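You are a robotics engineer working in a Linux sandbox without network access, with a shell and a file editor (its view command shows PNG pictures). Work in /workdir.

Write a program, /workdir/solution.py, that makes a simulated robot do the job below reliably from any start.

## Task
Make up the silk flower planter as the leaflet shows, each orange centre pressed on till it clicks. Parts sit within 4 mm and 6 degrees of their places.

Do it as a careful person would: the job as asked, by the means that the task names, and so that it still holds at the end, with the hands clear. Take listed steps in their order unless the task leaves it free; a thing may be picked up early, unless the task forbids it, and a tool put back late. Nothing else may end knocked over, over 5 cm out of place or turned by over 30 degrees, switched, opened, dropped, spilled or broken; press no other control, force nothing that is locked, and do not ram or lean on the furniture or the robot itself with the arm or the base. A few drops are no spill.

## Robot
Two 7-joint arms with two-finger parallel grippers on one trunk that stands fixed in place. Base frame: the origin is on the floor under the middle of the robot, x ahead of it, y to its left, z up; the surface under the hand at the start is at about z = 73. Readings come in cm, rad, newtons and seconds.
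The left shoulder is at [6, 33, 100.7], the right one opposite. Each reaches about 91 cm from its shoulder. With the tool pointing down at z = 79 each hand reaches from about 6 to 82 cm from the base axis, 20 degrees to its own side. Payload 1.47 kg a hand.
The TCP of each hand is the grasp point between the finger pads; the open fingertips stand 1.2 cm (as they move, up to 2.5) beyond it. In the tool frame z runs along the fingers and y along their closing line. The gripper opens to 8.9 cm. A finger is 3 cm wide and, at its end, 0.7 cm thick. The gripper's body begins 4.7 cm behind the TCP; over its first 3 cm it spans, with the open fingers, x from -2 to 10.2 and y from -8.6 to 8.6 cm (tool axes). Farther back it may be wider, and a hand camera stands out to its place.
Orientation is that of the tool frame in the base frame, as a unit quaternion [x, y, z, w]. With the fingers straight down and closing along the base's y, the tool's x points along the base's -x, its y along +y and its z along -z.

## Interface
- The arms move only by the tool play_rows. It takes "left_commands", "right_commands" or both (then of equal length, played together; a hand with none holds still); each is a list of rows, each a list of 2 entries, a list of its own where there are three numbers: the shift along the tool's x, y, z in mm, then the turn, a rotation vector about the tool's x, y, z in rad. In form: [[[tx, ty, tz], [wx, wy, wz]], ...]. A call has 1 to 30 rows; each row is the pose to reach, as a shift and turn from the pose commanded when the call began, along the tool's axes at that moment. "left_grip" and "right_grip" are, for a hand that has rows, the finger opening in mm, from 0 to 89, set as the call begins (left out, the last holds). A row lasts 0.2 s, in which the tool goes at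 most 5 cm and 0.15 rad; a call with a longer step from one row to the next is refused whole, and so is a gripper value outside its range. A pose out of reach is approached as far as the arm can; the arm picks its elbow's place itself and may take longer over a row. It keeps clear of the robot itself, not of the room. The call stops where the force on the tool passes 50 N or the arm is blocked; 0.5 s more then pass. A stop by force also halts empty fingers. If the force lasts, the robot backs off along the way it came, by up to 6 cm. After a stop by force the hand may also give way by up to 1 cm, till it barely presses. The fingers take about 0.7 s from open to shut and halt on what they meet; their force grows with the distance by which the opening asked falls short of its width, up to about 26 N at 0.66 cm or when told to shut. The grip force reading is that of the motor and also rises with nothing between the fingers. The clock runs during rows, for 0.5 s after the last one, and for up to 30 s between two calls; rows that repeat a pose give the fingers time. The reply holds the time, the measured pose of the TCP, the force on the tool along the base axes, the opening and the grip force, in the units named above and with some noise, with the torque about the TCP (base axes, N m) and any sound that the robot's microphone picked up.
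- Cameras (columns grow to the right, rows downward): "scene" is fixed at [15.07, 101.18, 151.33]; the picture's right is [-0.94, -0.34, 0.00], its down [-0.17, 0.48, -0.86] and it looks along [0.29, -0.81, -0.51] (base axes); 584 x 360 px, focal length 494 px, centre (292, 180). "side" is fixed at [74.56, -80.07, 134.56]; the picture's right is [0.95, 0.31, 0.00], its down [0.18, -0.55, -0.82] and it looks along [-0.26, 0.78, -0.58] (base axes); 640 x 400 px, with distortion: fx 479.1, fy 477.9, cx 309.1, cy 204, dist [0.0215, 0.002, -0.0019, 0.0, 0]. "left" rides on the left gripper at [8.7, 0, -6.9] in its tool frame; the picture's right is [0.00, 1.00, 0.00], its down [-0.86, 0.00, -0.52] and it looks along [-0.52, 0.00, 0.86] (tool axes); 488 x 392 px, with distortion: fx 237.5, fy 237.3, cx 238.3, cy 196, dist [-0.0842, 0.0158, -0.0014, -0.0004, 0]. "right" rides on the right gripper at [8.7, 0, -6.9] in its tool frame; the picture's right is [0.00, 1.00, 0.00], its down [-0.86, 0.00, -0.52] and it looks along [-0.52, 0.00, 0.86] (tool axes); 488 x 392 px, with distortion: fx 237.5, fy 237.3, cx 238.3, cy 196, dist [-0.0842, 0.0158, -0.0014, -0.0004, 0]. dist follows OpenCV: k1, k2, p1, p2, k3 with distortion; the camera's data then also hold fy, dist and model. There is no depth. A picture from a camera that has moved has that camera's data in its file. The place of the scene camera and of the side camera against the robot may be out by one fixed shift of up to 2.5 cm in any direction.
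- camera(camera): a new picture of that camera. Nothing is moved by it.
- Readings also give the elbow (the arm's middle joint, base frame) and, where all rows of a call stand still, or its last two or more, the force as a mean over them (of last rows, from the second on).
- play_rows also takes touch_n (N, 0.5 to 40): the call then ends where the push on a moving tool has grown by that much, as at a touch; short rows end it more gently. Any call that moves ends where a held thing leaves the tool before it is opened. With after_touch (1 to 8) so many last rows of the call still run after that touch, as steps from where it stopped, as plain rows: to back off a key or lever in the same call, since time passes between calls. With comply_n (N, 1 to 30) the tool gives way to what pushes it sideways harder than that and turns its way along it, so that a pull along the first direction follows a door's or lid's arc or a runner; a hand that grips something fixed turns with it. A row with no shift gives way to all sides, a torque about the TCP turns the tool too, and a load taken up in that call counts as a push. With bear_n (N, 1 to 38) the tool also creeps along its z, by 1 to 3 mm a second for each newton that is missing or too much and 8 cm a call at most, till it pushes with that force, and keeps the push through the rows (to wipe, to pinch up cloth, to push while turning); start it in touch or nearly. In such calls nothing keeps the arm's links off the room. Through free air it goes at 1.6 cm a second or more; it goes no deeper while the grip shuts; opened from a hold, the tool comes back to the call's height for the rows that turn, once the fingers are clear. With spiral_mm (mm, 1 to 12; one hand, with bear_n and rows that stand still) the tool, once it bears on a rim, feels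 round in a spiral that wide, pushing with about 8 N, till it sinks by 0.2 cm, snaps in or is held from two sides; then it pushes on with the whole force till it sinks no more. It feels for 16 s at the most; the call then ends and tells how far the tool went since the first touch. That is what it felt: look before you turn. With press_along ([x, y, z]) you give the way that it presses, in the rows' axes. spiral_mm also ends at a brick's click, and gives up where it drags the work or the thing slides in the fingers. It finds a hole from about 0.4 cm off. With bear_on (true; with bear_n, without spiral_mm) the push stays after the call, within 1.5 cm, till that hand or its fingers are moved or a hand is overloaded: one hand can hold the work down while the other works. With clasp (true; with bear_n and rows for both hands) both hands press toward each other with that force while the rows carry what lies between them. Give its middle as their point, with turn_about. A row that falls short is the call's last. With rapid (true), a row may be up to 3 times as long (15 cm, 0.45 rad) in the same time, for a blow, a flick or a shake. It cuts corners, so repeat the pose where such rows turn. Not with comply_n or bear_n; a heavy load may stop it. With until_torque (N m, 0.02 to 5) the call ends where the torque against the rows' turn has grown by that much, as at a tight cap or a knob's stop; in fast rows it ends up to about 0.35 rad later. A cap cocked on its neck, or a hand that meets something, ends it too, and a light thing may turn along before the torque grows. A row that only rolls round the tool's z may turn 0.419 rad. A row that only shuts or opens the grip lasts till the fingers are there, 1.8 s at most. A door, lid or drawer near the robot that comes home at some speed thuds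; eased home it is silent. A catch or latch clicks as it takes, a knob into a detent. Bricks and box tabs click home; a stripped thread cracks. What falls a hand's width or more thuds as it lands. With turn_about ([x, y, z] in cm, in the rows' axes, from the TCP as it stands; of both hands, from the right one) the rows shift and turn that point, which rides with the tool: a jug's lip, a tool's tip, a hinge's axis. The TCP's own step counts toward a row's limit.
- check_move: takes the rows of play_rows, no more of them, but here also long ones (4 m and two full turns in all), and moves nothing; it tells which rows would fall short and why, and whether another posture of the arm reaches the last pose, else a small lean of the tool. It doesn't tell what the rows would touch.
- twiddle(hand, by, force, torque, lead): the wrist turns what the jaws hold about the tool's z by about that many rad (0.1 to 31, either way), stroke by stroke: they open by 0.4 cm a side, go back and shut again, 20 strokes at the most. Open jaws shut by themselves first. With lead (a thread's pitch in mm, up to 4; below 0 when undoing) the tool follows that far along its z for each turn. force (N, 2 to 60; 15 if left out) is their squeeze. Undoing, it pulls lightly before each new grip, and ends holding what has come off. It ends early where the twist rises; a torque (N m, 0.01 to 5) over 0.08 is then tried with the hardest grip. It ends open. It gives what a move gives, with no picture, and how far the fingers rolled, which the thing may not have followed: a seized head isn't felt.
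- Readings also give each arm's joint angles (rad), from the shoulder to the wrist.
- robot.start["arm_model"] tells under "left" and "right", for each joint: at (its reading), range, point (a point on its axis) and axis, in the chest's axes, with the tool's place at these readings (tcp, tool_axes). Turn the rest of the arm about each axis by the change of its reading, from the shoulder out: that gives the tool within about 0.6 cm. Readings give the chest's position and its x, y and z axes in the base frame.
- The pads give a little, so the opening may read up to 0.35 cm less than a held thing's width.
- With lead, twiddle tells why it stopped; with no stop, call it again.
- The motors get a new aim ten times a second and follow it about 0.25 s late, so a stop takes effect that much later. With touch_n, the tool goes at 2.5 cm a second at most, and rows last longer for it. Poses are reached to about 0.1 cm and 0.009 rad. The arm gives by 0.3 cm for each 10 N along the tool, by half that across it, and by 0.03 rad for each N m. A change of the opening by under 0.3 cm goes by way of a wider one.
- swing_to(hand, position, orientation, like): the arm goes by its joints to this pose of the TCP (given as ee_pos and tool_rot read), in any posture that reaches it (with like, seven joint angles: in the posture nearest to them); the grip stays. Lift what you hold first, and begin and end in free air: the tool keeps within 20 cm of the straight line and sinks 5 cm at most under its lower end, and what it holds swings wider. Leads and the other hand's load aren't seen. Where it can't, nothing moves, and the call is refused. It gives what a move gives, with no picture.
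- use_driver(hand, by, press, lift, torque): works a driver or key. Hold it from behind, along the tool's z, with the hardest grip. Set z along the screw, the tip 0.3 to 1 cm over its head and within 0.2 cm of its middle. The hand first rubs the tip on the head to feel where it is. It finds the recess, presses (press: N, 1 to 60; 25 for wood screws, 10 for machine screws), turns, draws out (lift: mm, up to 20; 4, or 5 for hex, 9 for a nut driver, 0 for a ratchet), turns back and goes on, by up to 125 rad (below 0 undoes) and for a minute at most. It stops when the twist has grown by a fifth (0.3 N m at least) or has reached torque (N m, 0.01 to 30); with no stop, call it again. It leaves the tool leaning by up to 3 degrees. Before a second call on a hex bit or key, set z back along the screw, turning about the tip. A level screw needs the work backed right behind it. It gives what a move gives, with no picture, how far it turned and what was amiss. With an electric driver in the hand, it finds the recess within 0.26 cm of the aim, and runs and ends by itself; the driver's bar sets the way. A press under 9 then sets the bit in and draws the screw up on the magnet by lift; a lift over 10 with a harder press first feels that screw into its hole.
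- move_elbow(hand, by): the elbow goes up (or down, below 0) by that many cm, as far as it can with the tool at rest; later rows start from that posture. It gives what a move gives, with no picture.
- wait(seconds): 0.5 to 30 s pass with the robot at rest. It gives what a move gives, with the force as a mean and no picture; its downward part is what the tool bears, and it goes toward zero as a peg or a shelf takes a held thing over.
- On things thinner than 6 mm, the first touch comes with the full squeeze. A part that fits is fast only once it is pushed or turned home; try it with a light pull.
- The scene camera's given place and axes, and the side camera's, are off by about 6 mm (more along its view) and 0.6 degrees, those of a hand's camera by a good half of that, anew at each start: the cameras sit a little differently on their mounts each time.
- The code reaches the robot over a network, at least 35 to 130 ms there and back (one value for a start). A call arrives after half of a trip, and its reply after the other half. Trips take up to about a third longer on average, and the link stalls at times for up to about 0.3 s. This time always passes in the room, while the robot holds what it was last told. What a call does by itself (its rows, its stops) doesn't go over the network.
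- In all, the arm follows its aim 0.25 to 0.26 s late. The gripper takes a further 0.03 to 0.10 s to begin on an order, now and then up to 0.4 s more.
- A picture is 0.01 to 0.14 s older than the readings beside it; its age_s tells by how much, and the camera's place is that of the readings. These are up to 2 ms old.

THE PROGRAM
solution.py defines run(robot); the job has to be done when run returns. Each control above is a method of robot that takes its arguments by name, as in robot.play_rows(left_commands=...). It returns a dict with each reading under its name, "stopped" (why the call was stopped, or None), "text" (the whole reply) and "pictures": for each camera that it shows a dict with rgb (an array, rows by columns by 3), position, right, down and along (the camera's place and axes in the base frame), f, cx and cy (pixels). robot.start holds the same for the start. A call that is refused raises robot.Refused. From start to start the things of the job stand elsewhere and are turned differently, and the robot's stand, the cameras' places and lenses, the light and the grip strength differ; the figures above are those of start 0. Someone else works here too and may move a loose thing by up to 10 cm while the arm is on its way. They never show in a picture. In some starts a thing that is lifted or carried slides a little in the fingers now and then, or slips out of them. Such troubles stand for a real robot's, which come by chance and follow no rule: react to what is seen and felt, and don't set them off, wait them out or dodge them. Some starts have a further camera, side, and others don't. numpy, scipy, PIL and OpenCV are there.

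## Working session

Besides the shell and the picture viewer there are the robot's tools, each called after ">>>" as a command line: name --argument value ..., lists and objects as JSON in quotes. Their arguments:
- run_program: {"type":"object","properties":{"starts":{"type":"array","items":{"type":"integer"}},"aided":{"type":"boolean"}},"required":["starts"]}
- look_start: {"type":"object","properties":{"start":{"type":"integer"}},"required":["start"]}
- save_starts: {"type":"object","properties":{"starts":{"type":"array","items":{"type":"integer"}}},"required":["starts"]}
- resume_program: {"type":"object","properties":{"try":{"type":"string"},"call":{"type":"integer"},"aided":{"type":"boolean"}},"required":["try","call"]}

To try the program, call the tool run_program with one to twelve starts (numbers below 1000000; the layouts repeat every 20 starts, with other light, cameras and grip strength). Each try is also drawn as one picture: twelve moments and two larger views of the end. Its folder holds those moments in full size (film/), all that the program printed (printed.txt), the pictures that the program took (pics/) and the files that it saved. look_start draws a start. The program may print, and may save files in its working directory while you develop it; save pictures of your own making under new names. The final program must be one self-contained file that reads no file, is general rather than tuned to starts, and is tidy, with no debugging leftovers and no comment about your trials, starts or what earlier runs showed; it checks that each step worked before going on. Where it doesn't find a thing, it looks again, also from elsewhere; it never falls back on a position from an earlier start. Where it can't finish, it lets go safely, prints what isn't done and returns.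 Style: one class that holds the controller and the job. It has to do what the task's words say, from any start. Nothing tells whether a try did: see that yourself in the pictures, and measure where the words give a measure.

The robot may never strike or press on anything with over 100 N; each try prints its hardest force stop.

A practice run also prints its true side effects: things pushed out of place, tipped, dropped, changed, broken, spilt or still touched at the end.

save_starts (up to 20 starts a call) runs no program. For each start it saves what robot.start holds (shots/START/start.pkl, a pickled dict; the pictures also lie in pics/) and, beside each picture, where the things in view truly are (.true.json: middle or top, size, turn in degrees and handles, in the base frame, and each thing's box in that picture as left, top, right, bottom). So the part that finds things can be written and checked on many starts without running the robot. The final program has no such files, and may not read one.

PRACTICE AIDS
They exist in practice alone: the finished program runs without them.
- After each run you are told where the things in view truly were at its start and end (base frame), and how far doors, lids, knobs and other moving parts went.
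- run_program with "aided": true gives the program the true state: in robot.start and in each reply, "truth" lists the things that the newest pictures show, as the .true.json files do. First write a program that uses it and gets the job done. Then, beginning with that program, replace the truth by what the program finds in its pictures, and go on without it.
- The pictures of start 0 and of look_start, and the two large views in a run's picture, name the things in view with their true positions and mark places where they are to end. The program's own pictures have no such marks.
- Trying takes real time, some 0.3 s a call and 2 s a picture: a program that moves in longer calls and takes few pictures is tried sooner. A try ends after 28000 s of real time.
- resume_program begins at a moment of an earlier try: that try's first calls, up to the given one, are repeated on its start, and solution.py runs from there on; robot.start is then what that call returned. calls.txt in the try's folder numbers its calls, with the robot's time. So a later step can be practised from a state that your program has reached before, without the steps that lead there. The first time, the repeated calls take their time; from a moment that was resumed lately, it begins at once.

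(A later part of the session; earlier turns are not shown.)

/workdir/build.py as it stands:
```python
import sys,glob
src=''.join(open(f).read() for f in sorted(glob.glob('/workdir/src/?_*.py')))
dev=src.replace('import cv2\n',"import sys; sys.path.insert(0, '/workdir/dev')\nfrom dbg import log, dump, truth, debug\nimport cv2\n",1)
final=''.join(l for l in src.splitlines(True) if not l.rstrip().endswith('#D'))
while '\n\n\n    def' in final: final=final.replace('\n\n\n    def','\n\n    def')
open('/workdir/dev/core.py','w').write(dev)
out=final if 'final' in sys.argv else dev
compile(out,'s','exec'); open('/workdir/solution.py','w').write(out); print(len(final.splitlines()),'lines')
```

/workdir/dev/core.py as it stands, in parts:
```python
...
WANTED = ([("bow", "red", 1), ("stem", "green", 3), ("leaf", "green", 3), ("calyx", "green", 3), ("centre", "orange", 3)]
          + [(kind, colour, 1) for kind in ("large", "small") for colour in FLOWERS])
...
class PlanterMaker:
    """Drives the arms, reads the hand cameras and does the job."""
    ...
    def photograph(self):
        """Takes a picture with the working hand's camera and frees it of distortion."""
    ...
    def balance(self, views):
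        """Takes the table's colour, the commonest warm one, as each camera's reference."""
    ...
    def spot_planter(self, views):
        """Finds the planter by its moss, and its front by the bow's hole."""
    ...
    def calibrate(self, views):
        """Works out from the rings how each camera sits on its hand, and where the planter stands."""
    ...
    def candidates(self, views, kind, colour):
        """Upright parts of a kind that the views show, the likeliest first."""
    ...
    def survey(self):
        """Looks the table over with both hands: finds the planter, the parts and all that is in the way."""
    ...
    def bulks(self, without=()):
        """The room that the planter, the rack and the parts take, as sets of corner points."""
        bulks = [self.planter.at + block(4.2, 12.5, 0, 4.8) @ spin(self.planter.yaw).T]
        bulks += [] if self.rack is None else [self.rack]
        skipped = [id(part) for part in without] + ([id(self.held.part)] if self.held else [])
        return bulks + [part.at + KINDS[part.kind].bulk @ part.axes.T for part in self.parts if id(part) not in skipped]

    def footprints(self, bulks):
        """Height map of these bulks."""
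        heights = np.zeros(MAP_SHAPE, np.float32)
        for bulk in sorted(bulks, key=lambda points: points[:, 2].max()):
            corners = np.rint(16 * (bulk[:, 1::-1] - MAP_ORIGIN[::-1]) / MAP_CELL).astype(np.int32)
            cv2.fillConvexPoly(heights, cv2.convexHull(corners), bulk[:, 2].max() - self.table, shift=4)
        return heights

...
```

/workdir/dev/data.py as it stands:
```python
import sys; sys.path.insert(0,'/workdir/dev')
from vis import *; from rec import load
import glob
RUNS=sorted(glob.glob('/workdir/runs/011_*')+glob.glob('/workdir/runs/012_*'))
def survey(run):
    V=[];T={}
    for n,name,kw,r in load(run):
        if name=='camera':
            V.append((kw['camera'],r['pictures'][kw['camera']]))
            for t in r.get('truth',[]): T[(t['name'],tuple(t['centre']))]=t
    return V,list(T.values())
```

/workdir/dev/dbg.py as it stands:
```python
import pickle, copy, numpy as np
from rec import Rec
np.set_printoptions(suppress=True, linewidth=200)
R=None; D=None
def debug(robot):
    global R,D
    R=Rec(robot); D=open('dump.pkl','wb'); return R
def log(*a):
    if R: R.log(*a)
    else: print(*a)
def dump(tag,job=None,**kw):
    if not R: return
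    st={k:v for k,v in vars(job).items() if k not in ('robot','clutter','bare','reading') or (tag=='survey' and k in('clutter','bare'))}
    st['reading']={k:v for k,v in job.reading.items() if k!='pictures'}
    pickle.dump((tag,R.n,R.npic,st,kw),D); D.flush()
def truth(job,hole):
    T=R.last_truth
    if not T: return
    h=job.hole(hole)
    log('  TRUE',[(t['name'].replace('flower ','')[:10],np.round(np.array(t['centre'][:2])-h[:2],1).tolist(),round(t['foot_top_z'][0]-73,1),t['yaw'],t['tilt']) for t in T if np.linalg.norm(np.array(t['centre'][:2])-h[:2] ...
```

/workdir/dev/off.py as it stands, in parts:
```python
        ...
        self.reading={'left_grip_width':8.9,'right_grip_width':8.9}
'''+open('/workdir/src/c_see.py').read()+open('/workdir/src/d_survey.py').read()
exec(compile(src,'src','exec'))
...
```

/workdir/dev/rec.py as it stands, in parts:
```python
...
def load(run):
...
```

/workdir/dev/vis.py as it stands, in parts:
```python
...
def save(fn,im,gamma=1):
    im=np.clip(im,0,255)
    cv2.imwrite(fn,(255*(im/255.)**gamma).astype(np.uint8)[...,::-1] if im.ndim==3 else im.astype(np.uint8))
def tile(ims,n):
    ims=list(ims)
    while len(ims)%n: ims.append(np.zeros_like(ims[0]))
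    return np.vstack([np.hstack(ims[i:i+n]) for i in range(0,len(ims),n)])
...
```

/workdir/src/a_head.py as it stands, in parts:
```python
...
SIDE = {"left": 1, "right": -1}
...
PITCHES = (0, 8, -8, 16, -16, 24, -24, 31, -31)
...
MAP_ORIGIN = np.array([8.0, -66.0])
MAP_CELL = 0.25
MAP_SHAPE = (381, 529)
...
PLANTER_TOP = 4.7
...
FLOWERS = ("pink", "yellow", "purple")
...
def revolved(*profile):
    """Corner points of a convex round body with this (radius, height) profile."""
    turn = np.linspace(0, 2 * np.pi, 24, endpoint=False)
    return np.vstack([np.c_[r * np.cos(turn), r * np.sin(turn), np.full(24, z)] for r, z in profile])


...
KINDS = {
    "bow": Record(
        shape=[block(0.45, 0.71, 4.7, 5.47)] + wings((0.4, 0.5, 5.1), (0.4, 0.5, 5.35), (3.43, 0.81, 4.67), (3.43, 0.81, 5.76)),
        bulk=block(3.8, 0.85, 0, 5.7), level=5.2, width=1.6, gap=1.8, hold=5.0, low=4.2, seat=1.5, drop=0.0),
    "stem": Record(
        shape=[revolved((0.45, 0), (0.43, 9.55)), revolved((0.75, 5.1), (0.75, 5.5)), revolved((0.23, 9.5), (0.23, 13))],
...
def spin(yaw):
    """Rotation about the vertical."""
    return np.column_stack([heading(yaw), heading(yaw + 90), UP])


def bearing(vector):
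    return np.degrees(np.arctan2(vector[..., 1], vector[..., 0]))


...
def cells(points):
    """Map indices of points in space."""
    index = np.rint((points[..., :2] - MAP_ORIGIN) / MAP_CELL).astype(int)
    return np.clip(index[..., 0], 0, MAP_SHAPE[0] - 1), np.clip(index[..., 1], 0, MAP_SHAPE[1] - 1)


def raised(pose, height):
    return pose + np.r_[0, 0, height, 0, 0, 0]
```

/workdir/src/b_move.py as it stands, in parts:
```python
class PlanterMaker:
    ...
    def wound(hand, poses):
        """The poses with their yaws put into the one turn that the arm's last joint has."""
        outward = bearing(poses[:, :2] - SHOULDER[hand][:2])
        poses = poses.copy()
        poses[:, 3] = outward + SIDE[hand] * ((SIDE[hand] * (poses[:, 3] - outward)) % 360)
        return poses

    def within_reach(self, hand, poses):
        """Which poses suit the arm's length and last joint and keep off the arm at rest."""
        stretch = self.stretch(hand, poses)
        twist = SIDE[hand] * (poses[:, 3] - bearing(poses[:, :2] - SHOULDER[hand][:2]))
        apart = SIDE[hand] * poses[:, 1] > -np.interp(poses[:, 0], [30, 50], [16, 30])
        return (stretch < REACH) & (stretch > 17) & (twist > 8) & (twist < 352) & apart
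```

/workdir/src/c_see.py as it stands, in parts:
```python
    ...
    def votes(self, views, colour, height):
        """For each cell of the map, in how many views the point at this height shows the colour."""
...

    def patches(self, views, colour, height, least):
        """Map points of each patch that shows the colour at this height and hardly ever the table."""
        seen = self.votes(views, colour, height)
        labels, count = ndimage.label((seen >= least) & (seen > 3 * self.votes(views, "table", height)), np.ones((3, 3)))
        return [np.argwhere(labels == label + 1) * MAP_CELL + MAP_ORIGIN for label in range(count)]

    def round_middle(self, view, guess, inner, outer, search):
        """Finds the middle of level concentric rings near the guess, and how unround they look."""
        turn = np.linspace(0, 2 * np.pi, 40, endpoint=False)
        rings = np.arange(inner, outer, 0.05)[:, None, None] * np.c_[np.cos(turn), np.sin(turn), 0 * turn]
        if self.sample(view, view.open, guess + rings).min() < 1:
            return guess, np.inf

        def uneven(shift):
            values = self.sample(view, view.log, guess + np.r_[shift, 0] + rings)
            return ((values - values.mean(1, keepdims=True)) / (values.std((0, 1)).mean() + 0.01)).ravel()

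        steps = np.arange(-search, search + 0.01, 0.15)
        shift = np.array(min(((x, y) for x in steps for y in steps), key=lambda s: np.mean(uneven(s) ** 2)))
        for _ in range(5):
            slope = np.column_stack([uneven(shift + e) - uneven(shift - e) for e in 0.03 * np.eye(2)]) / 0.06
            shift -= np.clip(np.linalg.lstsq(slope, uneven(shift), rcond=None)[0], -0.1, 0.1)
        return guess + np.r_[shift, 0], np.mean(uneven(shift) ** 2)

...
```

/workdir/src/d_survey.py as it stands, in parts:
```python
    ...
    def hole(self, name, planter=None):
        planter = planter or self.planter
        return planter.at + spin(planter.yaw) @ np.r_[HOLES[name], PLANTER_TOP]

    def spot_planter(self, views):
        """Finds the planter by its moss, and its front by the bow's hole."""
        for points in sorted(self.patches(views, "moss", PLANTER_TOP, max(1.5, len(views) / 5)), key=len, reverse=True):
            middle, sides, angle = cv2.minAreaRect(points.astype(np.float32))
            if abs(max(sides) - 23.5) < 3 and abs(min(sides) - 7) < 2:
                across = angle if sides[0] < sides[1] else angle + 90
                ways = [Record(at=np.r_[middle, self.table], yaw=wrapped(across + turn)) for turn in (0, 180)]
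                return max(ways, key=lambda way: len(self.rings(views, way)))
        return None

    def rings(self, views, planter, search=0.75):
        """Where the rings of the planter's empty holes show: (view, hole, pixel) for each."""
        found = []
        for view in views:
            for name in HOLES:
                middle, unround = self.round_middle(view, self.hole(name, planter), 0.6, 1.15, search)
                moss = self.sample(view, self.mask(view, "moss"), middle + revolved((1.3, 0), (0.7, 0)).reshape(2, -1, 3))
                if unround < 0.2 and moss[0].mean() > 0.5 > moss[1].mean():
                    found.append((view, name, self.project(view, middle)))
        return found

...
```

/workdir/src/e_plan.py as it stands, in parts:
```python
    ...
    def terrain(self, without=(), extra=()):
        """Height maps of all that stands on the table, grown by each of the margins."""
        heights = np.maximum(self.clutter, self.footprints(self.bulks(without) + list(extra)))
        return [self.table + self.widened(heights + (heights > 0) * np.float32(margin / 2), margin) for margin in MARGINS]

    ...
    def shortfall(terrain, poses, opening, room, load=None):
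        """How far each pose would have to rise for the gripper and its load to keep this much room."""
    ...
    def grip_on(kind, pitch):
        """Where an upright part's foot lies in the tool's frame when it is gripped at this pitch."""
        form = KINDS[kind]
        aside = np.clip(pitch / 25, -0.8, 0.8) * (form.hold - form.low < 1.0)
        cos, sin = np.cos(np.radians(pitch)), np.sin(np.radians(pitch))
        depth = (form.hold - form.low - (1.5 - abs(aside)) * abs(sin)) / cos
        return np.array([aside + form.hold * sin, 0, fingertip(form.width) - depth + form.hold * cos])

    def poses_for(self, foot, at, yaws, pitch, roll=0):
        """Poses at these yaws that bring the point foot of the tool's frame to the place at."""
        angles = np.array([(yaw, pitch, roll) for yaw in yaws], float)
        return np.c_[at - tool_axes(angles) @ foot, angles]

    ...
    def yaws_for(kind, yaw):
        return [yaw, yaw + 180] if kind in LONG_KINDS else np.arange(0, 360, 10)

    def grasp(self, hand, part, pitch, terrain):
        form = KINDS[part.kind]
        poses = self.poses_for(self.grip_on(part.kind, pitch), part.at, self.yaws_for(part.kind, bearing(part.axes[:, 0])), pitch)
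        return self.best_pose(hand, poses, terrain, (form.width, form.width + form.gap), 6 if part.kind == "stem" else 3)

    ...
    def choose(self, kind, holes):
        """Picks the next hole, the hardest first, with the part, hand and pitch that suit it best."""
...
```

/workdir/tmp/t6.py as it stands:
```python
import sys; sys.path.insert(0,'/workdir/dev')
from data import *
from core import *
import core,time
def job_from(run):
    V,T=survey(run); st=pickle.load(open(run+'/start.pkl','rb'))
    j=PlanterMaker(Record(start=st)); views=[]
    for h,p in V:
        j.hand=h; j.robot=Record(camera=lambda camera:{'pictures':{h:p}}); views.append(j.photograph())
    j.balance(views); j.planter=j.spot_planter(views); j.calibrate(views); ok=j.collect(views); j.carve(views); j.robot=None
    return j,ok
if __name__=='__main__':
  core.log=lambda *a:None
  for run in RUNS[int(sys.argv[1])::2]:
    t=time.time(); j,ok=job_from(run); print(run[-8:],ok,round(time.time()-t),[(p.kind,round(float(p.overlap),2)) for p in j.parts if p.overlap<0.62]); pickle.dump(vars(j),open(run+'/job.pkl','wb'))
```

View /workdir/start0/pics/000_scene.png

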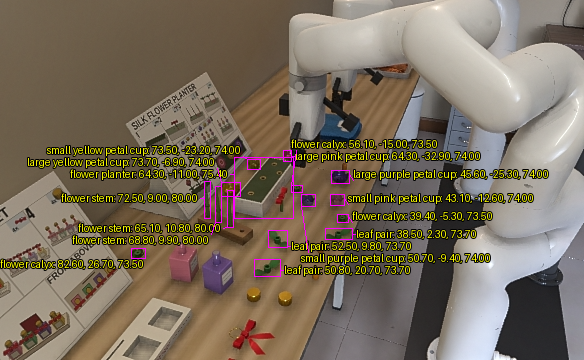

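```bash
cd /workdir; export OMP_NUM_THREADS=1 OPENBLAS_NUM_THREADS=1; python build.py; cat > tmp/t7.py <<'E'
import sys; sys.path.insert(0,'/workdir/dev')
from data import *
from core import *
import core,time
np.set_printoptions(suppress=True,precision=2,linewidth=200)
def prep(run):
    V,T=survey(run); st=pickle.load(open(run+'/start.pkl','rb'))
    j=PlanterMaker(Record(start=st)); views=[]
    for h,p in V:
        j.hand=h; j.robot=Record(camera=lambda camera:{'pictures':{h:p}}); views.append(j.photograph())
    j.balance(views); j.planter=j.spot_planter(views); j.calibrate(views)
    return j,views,T
if __name__=='__main__':
    j,views,T=prep([r for r in RUNS if r.endswith(sys.argv[1])][0])
    for kind,colour,count in WANTED:
        c=j.candidates(views,kind,colour)
        print(kind,colour,[(p.at[:2].round(1).tolist(),round(float(p.overlap),2)) for p in c if p.overlap>0.3])
    print([(t['name'],t['centre'][:2]) for t in T])
E
python tmp/t7.py 178 & python tmp/t7.py t42 > tmp/o1.txt; wait; cat tmp/o1.txt
```

```text
1012 lines
bow red [([54.1, -19.5], 0.83), ([41.3, 46.5], 0.45)]
stem green [([59.1, 8.9], 0.69), ([66.7, 9.2], 0.67), ([74.3, -16.6], 0.39), ([66.3, 0.3], 0.34), ([64.2, 5.1], 0.33), ([65.7, -12.8], 0.32), ([74.4, -17.7], 0.32)]
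leaf green [([52.5, -5.2], 0.83), ([57.5, 19.6], 0.8), ([68.3, 14.5], 0.76), ([75.9, -17.3], 0.44), ([81.1, -1.2], 0.42), ([82.0, -26.2], 0.4)]
calyx green [([36.8, -15.7], 0.8), ([41.6, 15.3], 0.8), ([85.4, 17.2], 0.79), ([78.2, -25.0], 0.49), ([83.1, -26.2], 0.45), ([81.5, -1.9], 0.45), ([79.6, -25.6], 0.32)]
centre orange [([34.9, -44.2], 0.81), ([47.3, -19.0], 0.81), ([45.1, 3.5], 0.8)]
large pink [([60.7, -28.6], 0.84), ([40.8, 48.4], 0.49), ([50.1, -11.9], 0.44), ([40.5, 40.4], 0.42), ([39.8, 49.8], 0.41), ([41.7, 62.6], 0.34)]
large yellow [([36.9, -33.4], 0.83), ([39.9, -4.1], 0.47), ([44.7, 30.6], 0.35)]
large purple [([49.3, -33.9], 0.84), ([64.6, -37.0], 0.44)]
small pink [([49.5, -12.3], 0.8), ([61.0, -28.0], 0.7), ([42.4, 60.3], 0.51), ([39.6, 49.4], 0.49), ([41.2, 40.3], 0.44), ([41.4, 60.8], 0.38), ([95.8, 10.3], 0.33)]
small yellow [([39.3, -3.9], 0.8), ([45.3, 29.6], 0.63), ([36.6, -33.7], 0.62), ([38.5, 28.4], 0.6)]
small purple [([64.4, -36.3], 0.82), ([49.8, -33.7], 0.63)]
[('flower planter', [63.8, -7.9]), ('flower stem', [59.1, 8.9]), ('leaf pair', [57.5, 19.6]), ('flower calyx', [85.3, 17.2]), ('large pink petal cup', [60.6, -28.6]), ('small pink petal cup', [49.5, -12.3]), ('flower stem', [62.9, 9.0]), ('leaf pair', [52.5, -5.2]), ('flower calyx', [41.6, 15.3]), ('large yellow petal cup', [36.9, -33.4]), ('small yellow petal cup', [39.2, -3.9]), ('flower stem', [66.7, 9.1]), ('leaf pair', [68.3, 14.5]), ('flower calyx', [36.7, -15.6]), ('large purple petal cup', [49.3, -33.9]), ('small purple petal cup', [64.4, -36.3])]
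bow red [([29.4, 24.1], 0.82), ([32.1, 52.2], 0.66), ([32.8, 43.3], 0.64), ([32.7, 61.9], 0.55), ([52.1, 28.9], 0.42), ([63.1, -18.1], 0.32)]
stem green [([54.3, 13.1], 0.69), ([50.5, 12.9], 0.68), ([64.7, -13.9], 0.4), ([26.9, 13.5], 0.37), ([64.6, -13.0], 0.36), ([63.4, 9.2], 0.33), ([65.3, -12.5], 0.32)]
leaf green [([28.3, -0.8], 0.82), ([49.9, 21.6], 0.82), ([66.6, 23.1], 0.8)]
calyx green [([37.4, 16.1], 0.81), ([25.2, 12.9], 0.8), ([42.3, 26.2], 0.8), ([52.4, 5.1], 0.39)]
centre orange [([48.8, -28.7], 0.83), ([38.0, 3.5], 0.81), ([52.5, 6.6], 0.73)]
large pink [([42.8, -27.6], 0.84), ([29.2, -27.6], 0.53), ([30.7, 44.8], 0.47), ([30.0, 54.7], 0.46), ([30.9, 66.8], 0.43)]
large yellow [([39.6, -15.6], 0.84), ([37.9, -5.1], 0.47), ([27.2, 33.1], 0.35)]
large purple [([57.0, -28.0], 0.84), ([58.8, -5.8], 0.44)]
small pink [([30.1, -27.7], 0.77), ([42.6, -26.8], 0.69), ([31.4, 66.2], 0.53), ([31.2, 65.4], 0.47)]
small yellow [([37.4, -4.7], 0.8), ([40.4, -15.7], 0.68), ([28.3, 33.3], 0.61), ([35.4, 34.5], 0.61)]
small purple [([58.5, -5.1], 0.84), ([56.6, -28.1], 0.64), ([98.6, 6.7], 0.38), ([72.4, 4.1], 0.35)]
[('flower planter', [49.8, -8.9]), ('flower stem', [50.5, 12.9]), ('leaf pair', [28.4, -0.8]), ('flower calyx', [37.4, 16.1]), ('large pink petal cup', [42.7, -27.6]), ('small pink petal cup', [30.1, -27.7]), ('flower stem', [54.3, 13.1]), ('leaf pair', [50.0, 21.7]), ('flower calyx', [25.3, 12.9]), ('large yellow petal cup', [39.6, -15.6]), ('small yellow petal cup', [37.4, -4.7]), ('flower stem', [58.1, 13.2]), ('leaf pair', [66.7, 23.1]), ('flower calyx', [42.3, 26.2]), ('large purple petal cup', [57.0, -28.0]), ('small purple petal cup', [58.5, -5.1])]
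```

```bash
cd /workdir; export OMP_NUM_THREADS=1 OPENBLAS_NUM_THREADS=1; cat > tmp/t8.py <<'E'
from t7 import *
ims=[]
for name in sys.argv[1:]:
    j,views,T=prep([r for r in RUNS if r.endswith(name)][0])
    st=np.array([t['centre'] for t in T if 'stem' in t['name']]); c=cells(st.mean(0))
    sl=(slice(c[0]-40,c[0]+40),slice(c[1]-40,c[1]+40))
    vs=[j.votes(views,'green',h)[sl] for h in (4,6,8.5,11.5)]
    row=vs+[np.min(vs,0),np.min([j.votes(views,'green',h)[sl]-3*j.votes(views,'table',h)[sl] for h in (4,6,8.5,11.5)],0)]
    ims+=[cv2.resize(r*16,None,fx=2.5,fy=2.5,interpolation=cv2.INTER_NEAREST) for r in row]
    print(name,[round(float(row[4][cells(s)[0]-c[0]+40,cells(s)[1]-c[1]+40]),1) for s in st])
save('tmp/a.png',tile(ims,6))
E
python tmp/t8.py 178 t42 t0 t66
```

```text
178 [8.9, 10.5, 10.3]
t42 [6.9, 7.0, 7.0]
t0 [8.2, 8.7, 10.5]
t66 [10.6, 7.5, 4.9]
```

View /workdir/tmp/a.png

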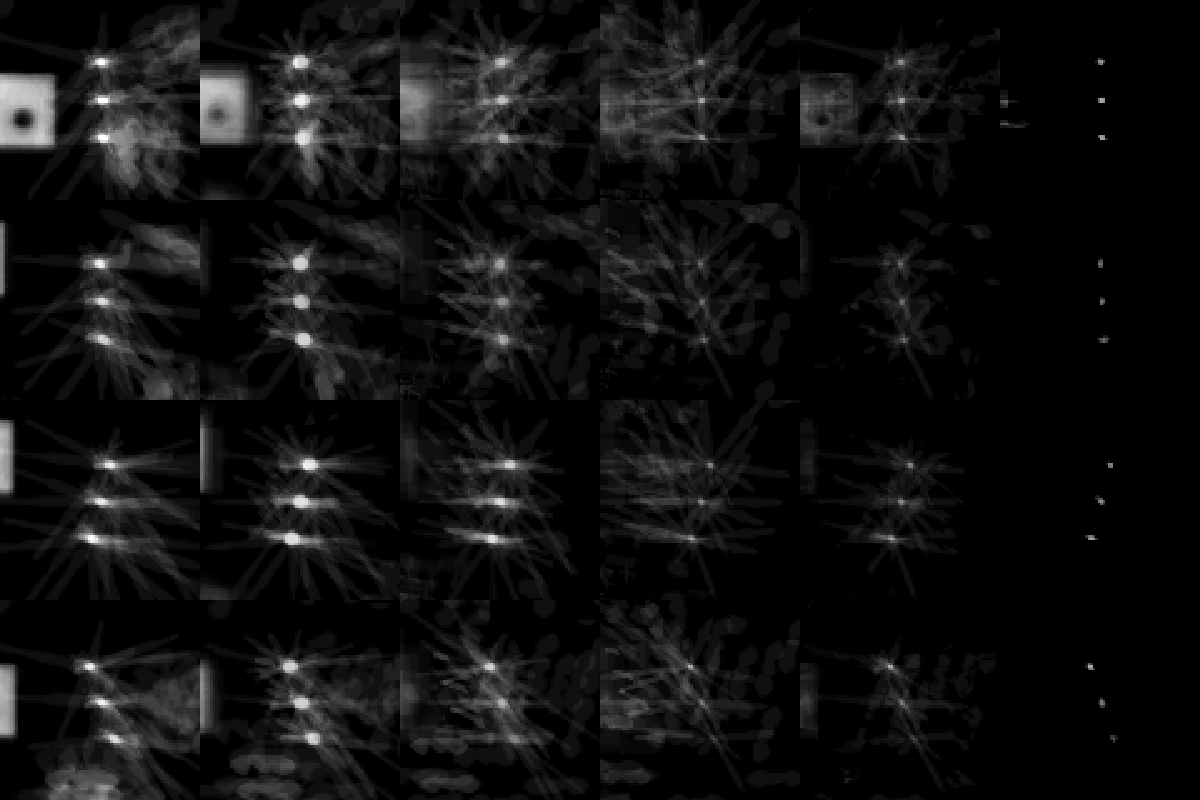

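```bash
cd /workdir; export OMP_NUM_THREADS=1 OPENBLAS_NUM_THREADS=1; python - <<'E'
import re
p='src/c_see.py'; s=open(p).read()
old=s[s.index('    def patches('):s.index('    def round_middle(')]
new='''    def patches(self, views, colour, heights, least):
        """Map points of each patch that shows the colour at all these heights, and hardly ever the table."""
        showing = np.ones(MAP_SHAPE, bool)
        for height in heights:
            seen = self.votes(views, colour, height)
            showing &= (seen >= least) & (seen > 3 * self.votes(views, "table", height))
        labels, count = ndimage.label(showing, np.ones((3, 3)))
        return [np.argwhere(labels == label + 1) * MAP_CELL + MAP_ORIGIN for label in range(count)]

'''
s=s.replace(old,new); open(p,'w').write(s)
p='src/d_survey.py'; s=open(p).read()
s=s.replace('self.patches(views, "moss", PLANTER_TOP, max','self.patches(views, "moss", [PLANTER_TOP], max')
s=s.replace('''        found = []
        for points in self.patches(views, colour, foot + form.level, min(1.5, len(views) / 2)):''','''        heights = (4, 6, 8.5, 11.5) if kind == "stem" else [form.level]
        found = []
        for points in self.patches(views, colour, heights, min(1.5, len(views) / 2)):''')
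open(p,'w').write(s)
E
python build.py; (python tmp/t6.py 0 > tmp/o0.txt &  python tmp/t6.py 1 > tmp/o1.txt; wait); cat tmp/o0.txt tmp/o1.txt
```

```text
1016 lines
1_start0 True 27 []
start112 True 20 []
start157 True 21 []
_start21 True 19 []
_start66 True 19 [('stem', 0.6)]
_start15 True 28 []
start134 True 21 []
start178 True 20 []
_start42 True 19 []
_start87 True 18 []
```

```bash
cd /workdir; export OMP_NUM_THREADS=1 OPENBLAS_NUM_THREADS=1; cat > tmp/t9.py <<'E'
import sys; sys.path.insert(0,'/workdir/dev')
from data import *
from core import *
import core,time
np.set_printoptions(suppress=True,precision=1,linewidth=200)
def loadjob(run):
    j=PlanterMaker.__new__(PlanterMaker); vars(j).update(pickle.load(open(run+'/job.pkl','rb'))); return j
def mapim(j):
    c=j.clutter; f=j.footprints(j.bulks())
    im=np.dstack([np.clip(60*(c>0)+c*7,0,255),np.clip(120*(f>0)+f*10,0,255),60*j.bare])
    return im[::-1,::-1].astype(np.float32)
if __name__=='__main__':
    save('tmp/a.png',tile([mapim(loadjob(r)) for r in RUNS[:9]],3))
E
python tmp/t9.py
```

```text
(no output)
```

View /workdir/tmp/a.png

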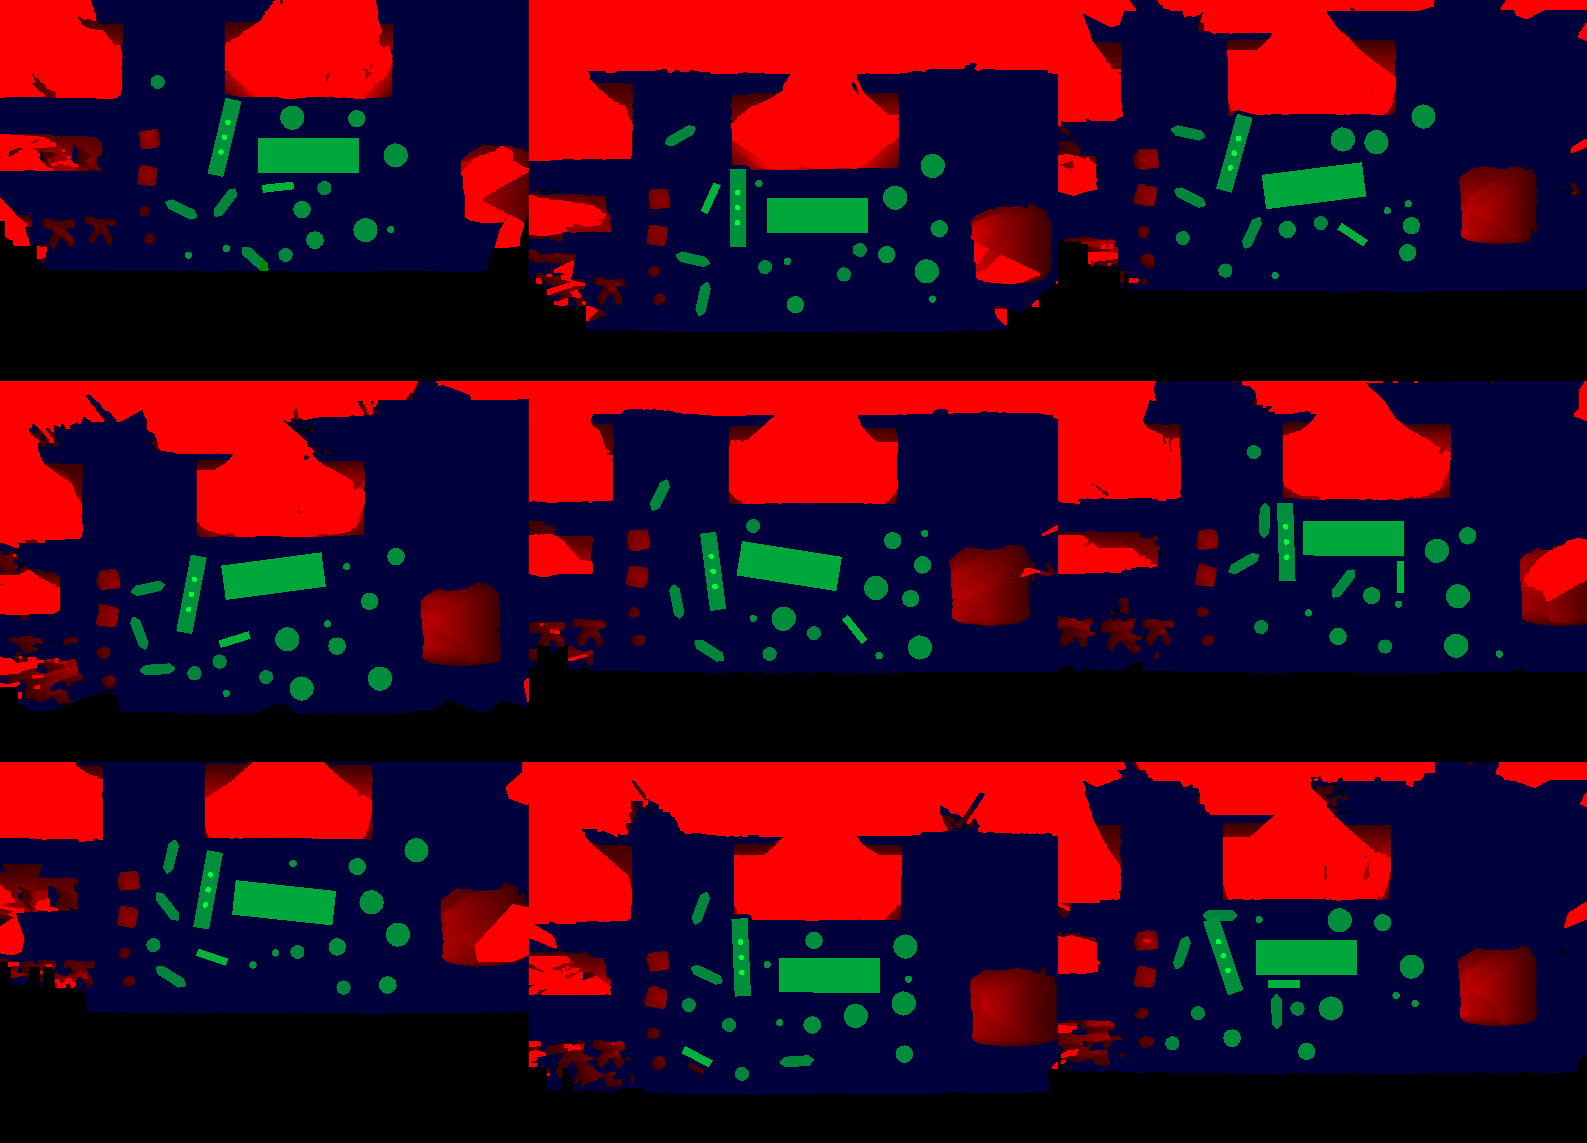

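```bash
cd /workdir; export OMP_NUM_THREADS=1 OPENBLAS_NUM_THREADS=1; cat > tmp/t10.py <<'E'
from t9 import *
for run in RUNS[int(sys.argv[1])::2]:
    j=loadjob(run); print('==',run[-8:],j.planter.at,round(j.planter.yaw)); t=time.time()
    flowers = [np.r_[j.hole(name)[:2], j.table] + revolved((3.0, 0), (3.0, 15.2)) for name in FLOWERS]
    ways = [(hand, pitch) for pitch in PITCHES for hand in SIDE]
    for part in j.parts:
        later=j.terrain([part],flowers)
        if part.kind in('bow','stem') or any(j.grasp(h,part,p,later)[0]<4 for h,p in ways): continue
        now=j.terrain([part])
        print('  CLEAR',part.kind,part.at,min((round(j.grasp(h,part,p,now)[0]+abs(p)/8,1),h,p) for h,p in ways),'later',min((round(j.grasp(h,part,p,later)[0]+abs(p)/8,1),h,p) for h,p in ways))
    out=[]
    for kind in KINDS:
        holes=['bow'] if kind=='bow' else list(FLOWERS)
        while holes:
            try: plan=j.choose(kind,holes)
            except RuntimeError as e: out.append(f'FAIL {kind}{holes}'); break
            out.append(f'{kind[:3]}:{plan.hand[0]}{plan.pitch}{"" if plan.direct else "*"}({plan.cost:.0f})')
            plan.part.at=np.r_[j.hole(plan.hole)[:2],j.table+KINDS[kind].seat]; plan.part.hole=plan.hole; plan.part.axes=spin(j.planter.yaw+90); holes.remove(plan.hole)
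    print('  ',' '.join(out),round(time.time()-t))
E
(python tmp/t10.py 0 > tmp/o0.txt &  python tmp/t10.py 1 > tmp/o1.txt; wait); cat tmp/o0.txt tmp/o1.txt
```

```text
== 1_start0 [ 64.3 -11.   73. ] 0
  CLEAR large [73.7 -6.9 73. ] (np.float64(3.1), 'right', 16) later (np.float64(inf), 'left', -31)
  CLEAR small [ 73.4 -23.1  73. ] (np.float64(3.1), 'right', 16) later (inf, 'left', -31)
   bow:r0(2) ste:r16(1) ste:l16(2) ste:l8(1) lea:r0(4) lea:r0(5) lea:l0(2) cal:r0(0) cal:r0(1) cal:l24(3) lar:r0(0) lar:r0(0) FAIL large['yellow'] sma:r0(0) sma:r0(0) FAIL small['yellow'] cen:r0(0) cen:r0(0) cen:r0(0) 32
== start112 [56.7  2.1 73. ] 7
  CLEAR large [68.3 -5.1 73. ] (np.float64(4.5), 'right', 8) later (np.float64(inf), 'left', -31)
   bow:l0(1) ste:l0(1) ste:l0(1) ste:l16(1) lea:r0(4) lea:l0(5) lea:l0(1) cal:r0(0) cal:l0(0) cal:l0(1) lar:r0(4) lar:r0(0) FAIL large['yellow'] sma:r0(0) sma:r0(0) sma:r0(0) cen:r0(0) cen:r0(0) cen:r0(0) 35
== start157 [56.8  1.1 73. ] -9
  CLEAR calyx [66.9 10.1 73. ] (np.float64(3.1), 'left', 16) later (np.float64(inf), 'left', -31)
   bow:l0(1) ste:r8(1) ste:l-8(1) ste:l0(0) lea:l0(4) lea:l0(4) lea:l0(2) cal:l0(0) cal:r0(0) FAIL calyx['purple'] lar:r0(1) lar:r0(0) lar:r0(0) sma:r8(1) sma:r0(1) sma:r0(0) cen:l0(0) cen:r0(0) cen:r0(0) 36
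== _start21 [67.9 -4.9 73. ] -6
  CLEAR centre [77.8 -7.1 73. ] (np.float64(2.4), 'right', 16) later (np.float64(inf), 'left', -31)
   bow:r0(1) ste:l24(2) ste:l16(2) ste:l8(1) lea:r-8(6) lea:l-8(5) lea:l0*(9) cal:l8(1) cal:r0(2) cal:l24(4) lar:r-16(2) lar:r16(1) lar:r-8(1) sma:r16(3) sma:r8(1) sma:r0(0) cen:l8(1) cen:r8(1) FAIL centre['purple'] 30
== _start66 [54.3  4.1 73. ] 0
  CLEAR large [63.6 -4.3 73. ] (np.float64(3.1), 'left', 16) later (np.float64(inf), 'left', -31)
  CLEAR centre [63.7 15.8 73. ] (np.float64(3.1), 'left', 16) later (np.float64(inf), 'left', -31)
  CLEAR leaf [55.4 35.1 73. ] (np.float64(inf), 'left', -31) later (np.float64(inf), 'left', -31)
  CLEAR leaf [64.7 25.6 73. ] (np.float64(inf), 'left', -31) later (np.float64(inf), 'left', -31)
   FAIL bow['bow'] ste:l8(1) ste:l8(1) ste:l0(0) lea:r0(2) FAIL leaf['yellow', 'purple'] cal:l0(0) cal:l0(1) cal:r0(1) lar:r0(0) lar:r0(0) FAIL large['purple'] sma:r16(2) sma:l0(0) sma:r0(0) cen:l0(0) cen:r0(0) FAIL centre['yellow'] 40
== _start15 [49.3 -6.1 72.9] 0
  CLEAR centre [57.3  8.7 72.9] (np.float64(inf), 'left', -31) later (np.float64(inf), 'left', -31)
   bow:r31(8) ste:r8(1) ste:r8(1) ste:r0(0) lea:l0(4) lea:l-16(4) lea:l0(2) cal:r0(0) cal:r0(0) cal:r0(1) lar:r0(1) lar:r0(0) lar:r0(0) sma:r0(0) sma:r0(0) sma:r0(0) cen:r0(0) cen:r-8(1) FAIL centre['purple'] 36
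== start134 [54.3 -2.3 72.9] -172
  CLEAR leaf [51.3 29.2 72.9] (np.float64(inf), 'left', -31) later (np.float64(inf), 'left', -31)
   bow:r0(2) ste:r8(1) ste:r8(1) ste:l0(0) lea:l-8(6) lea:l-31(7) lea:l-16(5) cal:r0(0) cal:r0(0) cal:l0(0) lar:r-8(1) lar:r0(0) lar:r0(0) sma:r0(0) sma:r0(0) sma:r0(0) cen:r0(0) cen:r0(0) cen:r-8(3) 34
== start178 [63.8 -7.8 73. ] 0
  CLEAR leaf [57.5 19.6 73. ] (np.float64(5.2), 'left', -8) later (np.float64(5.2), 'left', -8)
  CLEAR leaf [68.3 14.5 73. ] (np.float64(inf), 'left', -31) later (np.float64(inf), 'left', -31)
   bow:r0(1) ste:r8(1) ste:r16(1) ste:r24(2) lea:r0(5) lea:l0(2) FAIL leaf['yellow'] cal:l0(0) cal:r0(0) cal:l-31(6) lar:r0(1) lar:r0(1) lar:r8(1) sma:l0(0) sma:r0(0) sma:r0(0) cen:l0(0) cen:r0(0) cen:r0(0) 31
== _start42 [49.8 -8.9 73. ] 0
  CLEAR small [58.5 -5.1 73. ] (np.float64(3.1), 'left', 16) later (np.float64(inf), 'left', -31)
  CLEAR centre [52.5  6.6 73. ] (np.float64(4.9), 'left', 8) later (np.float64(inf), 'left', -31)
   bow:l0(1) ste:r8(1) ste:r8(1) ste:r16(1) lea:r0(4) lea:l0(5) lea:l0(3) cal:r0(0) cal:r0(0) cal:l16(3) lar:r0(1) lar:r0(0) lar:r0(0) sma:r0(0) sma:r0(0) FAIL small['purple'] cen:r0(0) cen:r0(1) cen:r24(7) 43
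== _start87 [66.7 -1.9 73. ] -180
  CLEAR leaf [63.3 36.  73. ] (np.float64(inf), 'left', -31) later (np.float64(inf), 'left', -31)
   FAIL bow['bow'] ste:l16(2) ste:l8(1) ste:l0(0) lea:l8(7) lea:l31*(13) FAIL leaf['pink'] cal:l0(0) cal:r0(0) cal:l16(3) lar:r16(2) lar:r0(1) lar:r0(1) sma:r0(1) sma:l0(0) sma:r0(0) cen:l0(0) cen:r0(0) cen:r16(3) 32
```

```bash
cd /workdir; export OMP_NUM_THREADS=1 OPENBLAS_NUM_THREADS=1; cat > tmp/t11.py <<'E'
from t9 import *
cases=[('t66','leaf',55.4,35.1),('t66','leaf',64.7,25.6),('t66','bow',50,12),('t15','centre',57.3,8.7),('134','leaf',51.3,29.2),('178','leaf',68.3,14.5),('t87','leaf',63.3,36),('t87','bow',60,0)]
ims=[]
for name,kind,x,y in cases:
    j=loadjob([r for r in RUNS if r.endswith(name)][0]); part=min((p for p in j.parts if p.kind==kind),key=lambda p:np.linalg.norm(p.at[:2]-[x,y]))
    H=np.maximum(j.clutter,j.footprints(j.bulks())); c=cells(part.at)
    h=np.pad(H,60)[c[0]:c[0]+120,c[1]:c[1]+120][::-1,::-1]
    im=cv2.applyColorMap(np.clip(h*18,0,255).astype(np.uint8),cv2.COLORMAP_JET)[...,::-1]*(h>0)[...,None]
    im=cv2.resize(im.astype(np.uint8),None,fx=3,fy=3,interpolation=cv2.INTER_NEAREST); cv2.putText(im,name+kind,(5,15),0,0.5,(255,255,255)); ims.append(im)
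    form=KINDS[kind]; terr=j.terrain([part]); res=[]
    for hand in SIDE:
      for pitch in PITCHES:
        poses=j.wound(hand,j.poses_for(j.grip_on(kind,pitch),part.at,j.yaws_for(kind,bearing(part.axes[:,0])),pitch))
        ok=j.within_reach(hand,poses)&j.within_reach(hand,raised(poses,3))
        sf=j.shortfall(terr,poses,form.width+form.gap,0)
        res+=[(round(float(s),2),hand,pitch,round(p[3])) for s,p,o in zip(sf,poses,ok) if o]
    print(name,kind,part.at,round(bearing(part.axes[:,0])),sorted(res)[:4],len(res))
save('tmp/a.png',tile(ims,4))
E
python tmp/t11.py
```

```text
t66 leaf [55.4 35.1 73. ] 161 [(6.56, 'left', -31, 161), (6.56, 'left', 31, 341), (6.72, 'left', -24, 341), (6.72, 'left', 24, 161)] 18
t66 leaf [64.7 25.6 73. ] 90 [(8.91, 'left', -24, 90), (8.91, 'left', 24, 270), (8.92, 'left', -31, 90), (8.92, 'left', 31, 270)] 18
t66 bow [47.5  9.6 73. ] 90 [(0.67, 'left', -24, 90), (0.67, 'left', -24, 270), (0.67, 'left', -16, 90), (0.67, 'left', -16, 270)] 36
t15 centre [57.3  8.7 72.9] 90 [(7.86, 'left', 31, 30), (7.86, 'left', 31, 310), (7.86, 'right', 31, -50), (7.86, 'right', 31, 30)] 550
134 leaf [51.3 29.2 72.9] 102 [(1.3, 'left', -16, 282), (2.5, 'left', -24, 282), (2.5, 'right', -24, -78), (2.55, 'left', -8, 282)] 22
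178 leaf [68.3 14.5 73. ] 178 [(10.17, 'left', -8, -2), (10.17, 'left', 8, 178), (10.45, 'left', 0, -2), (10.45, 'left', 0, 178)] 16
t87 leaf [63.3 36.  73. ] 20 [(6.01, 'left', -31, 200), (6.01, 'left', 31, 20), (7.54, 'left', -24, 200), (7.54, 'left', 24, 20)] 18
t87 bow [46.1 16.1 73. ] 101 [(-4.26, 'left', -16, 101), (-4.26, 'left', -16, 281), (-4.26, 'left', -8, 101), (-4.26, 'left', -8, 281)] 34
```

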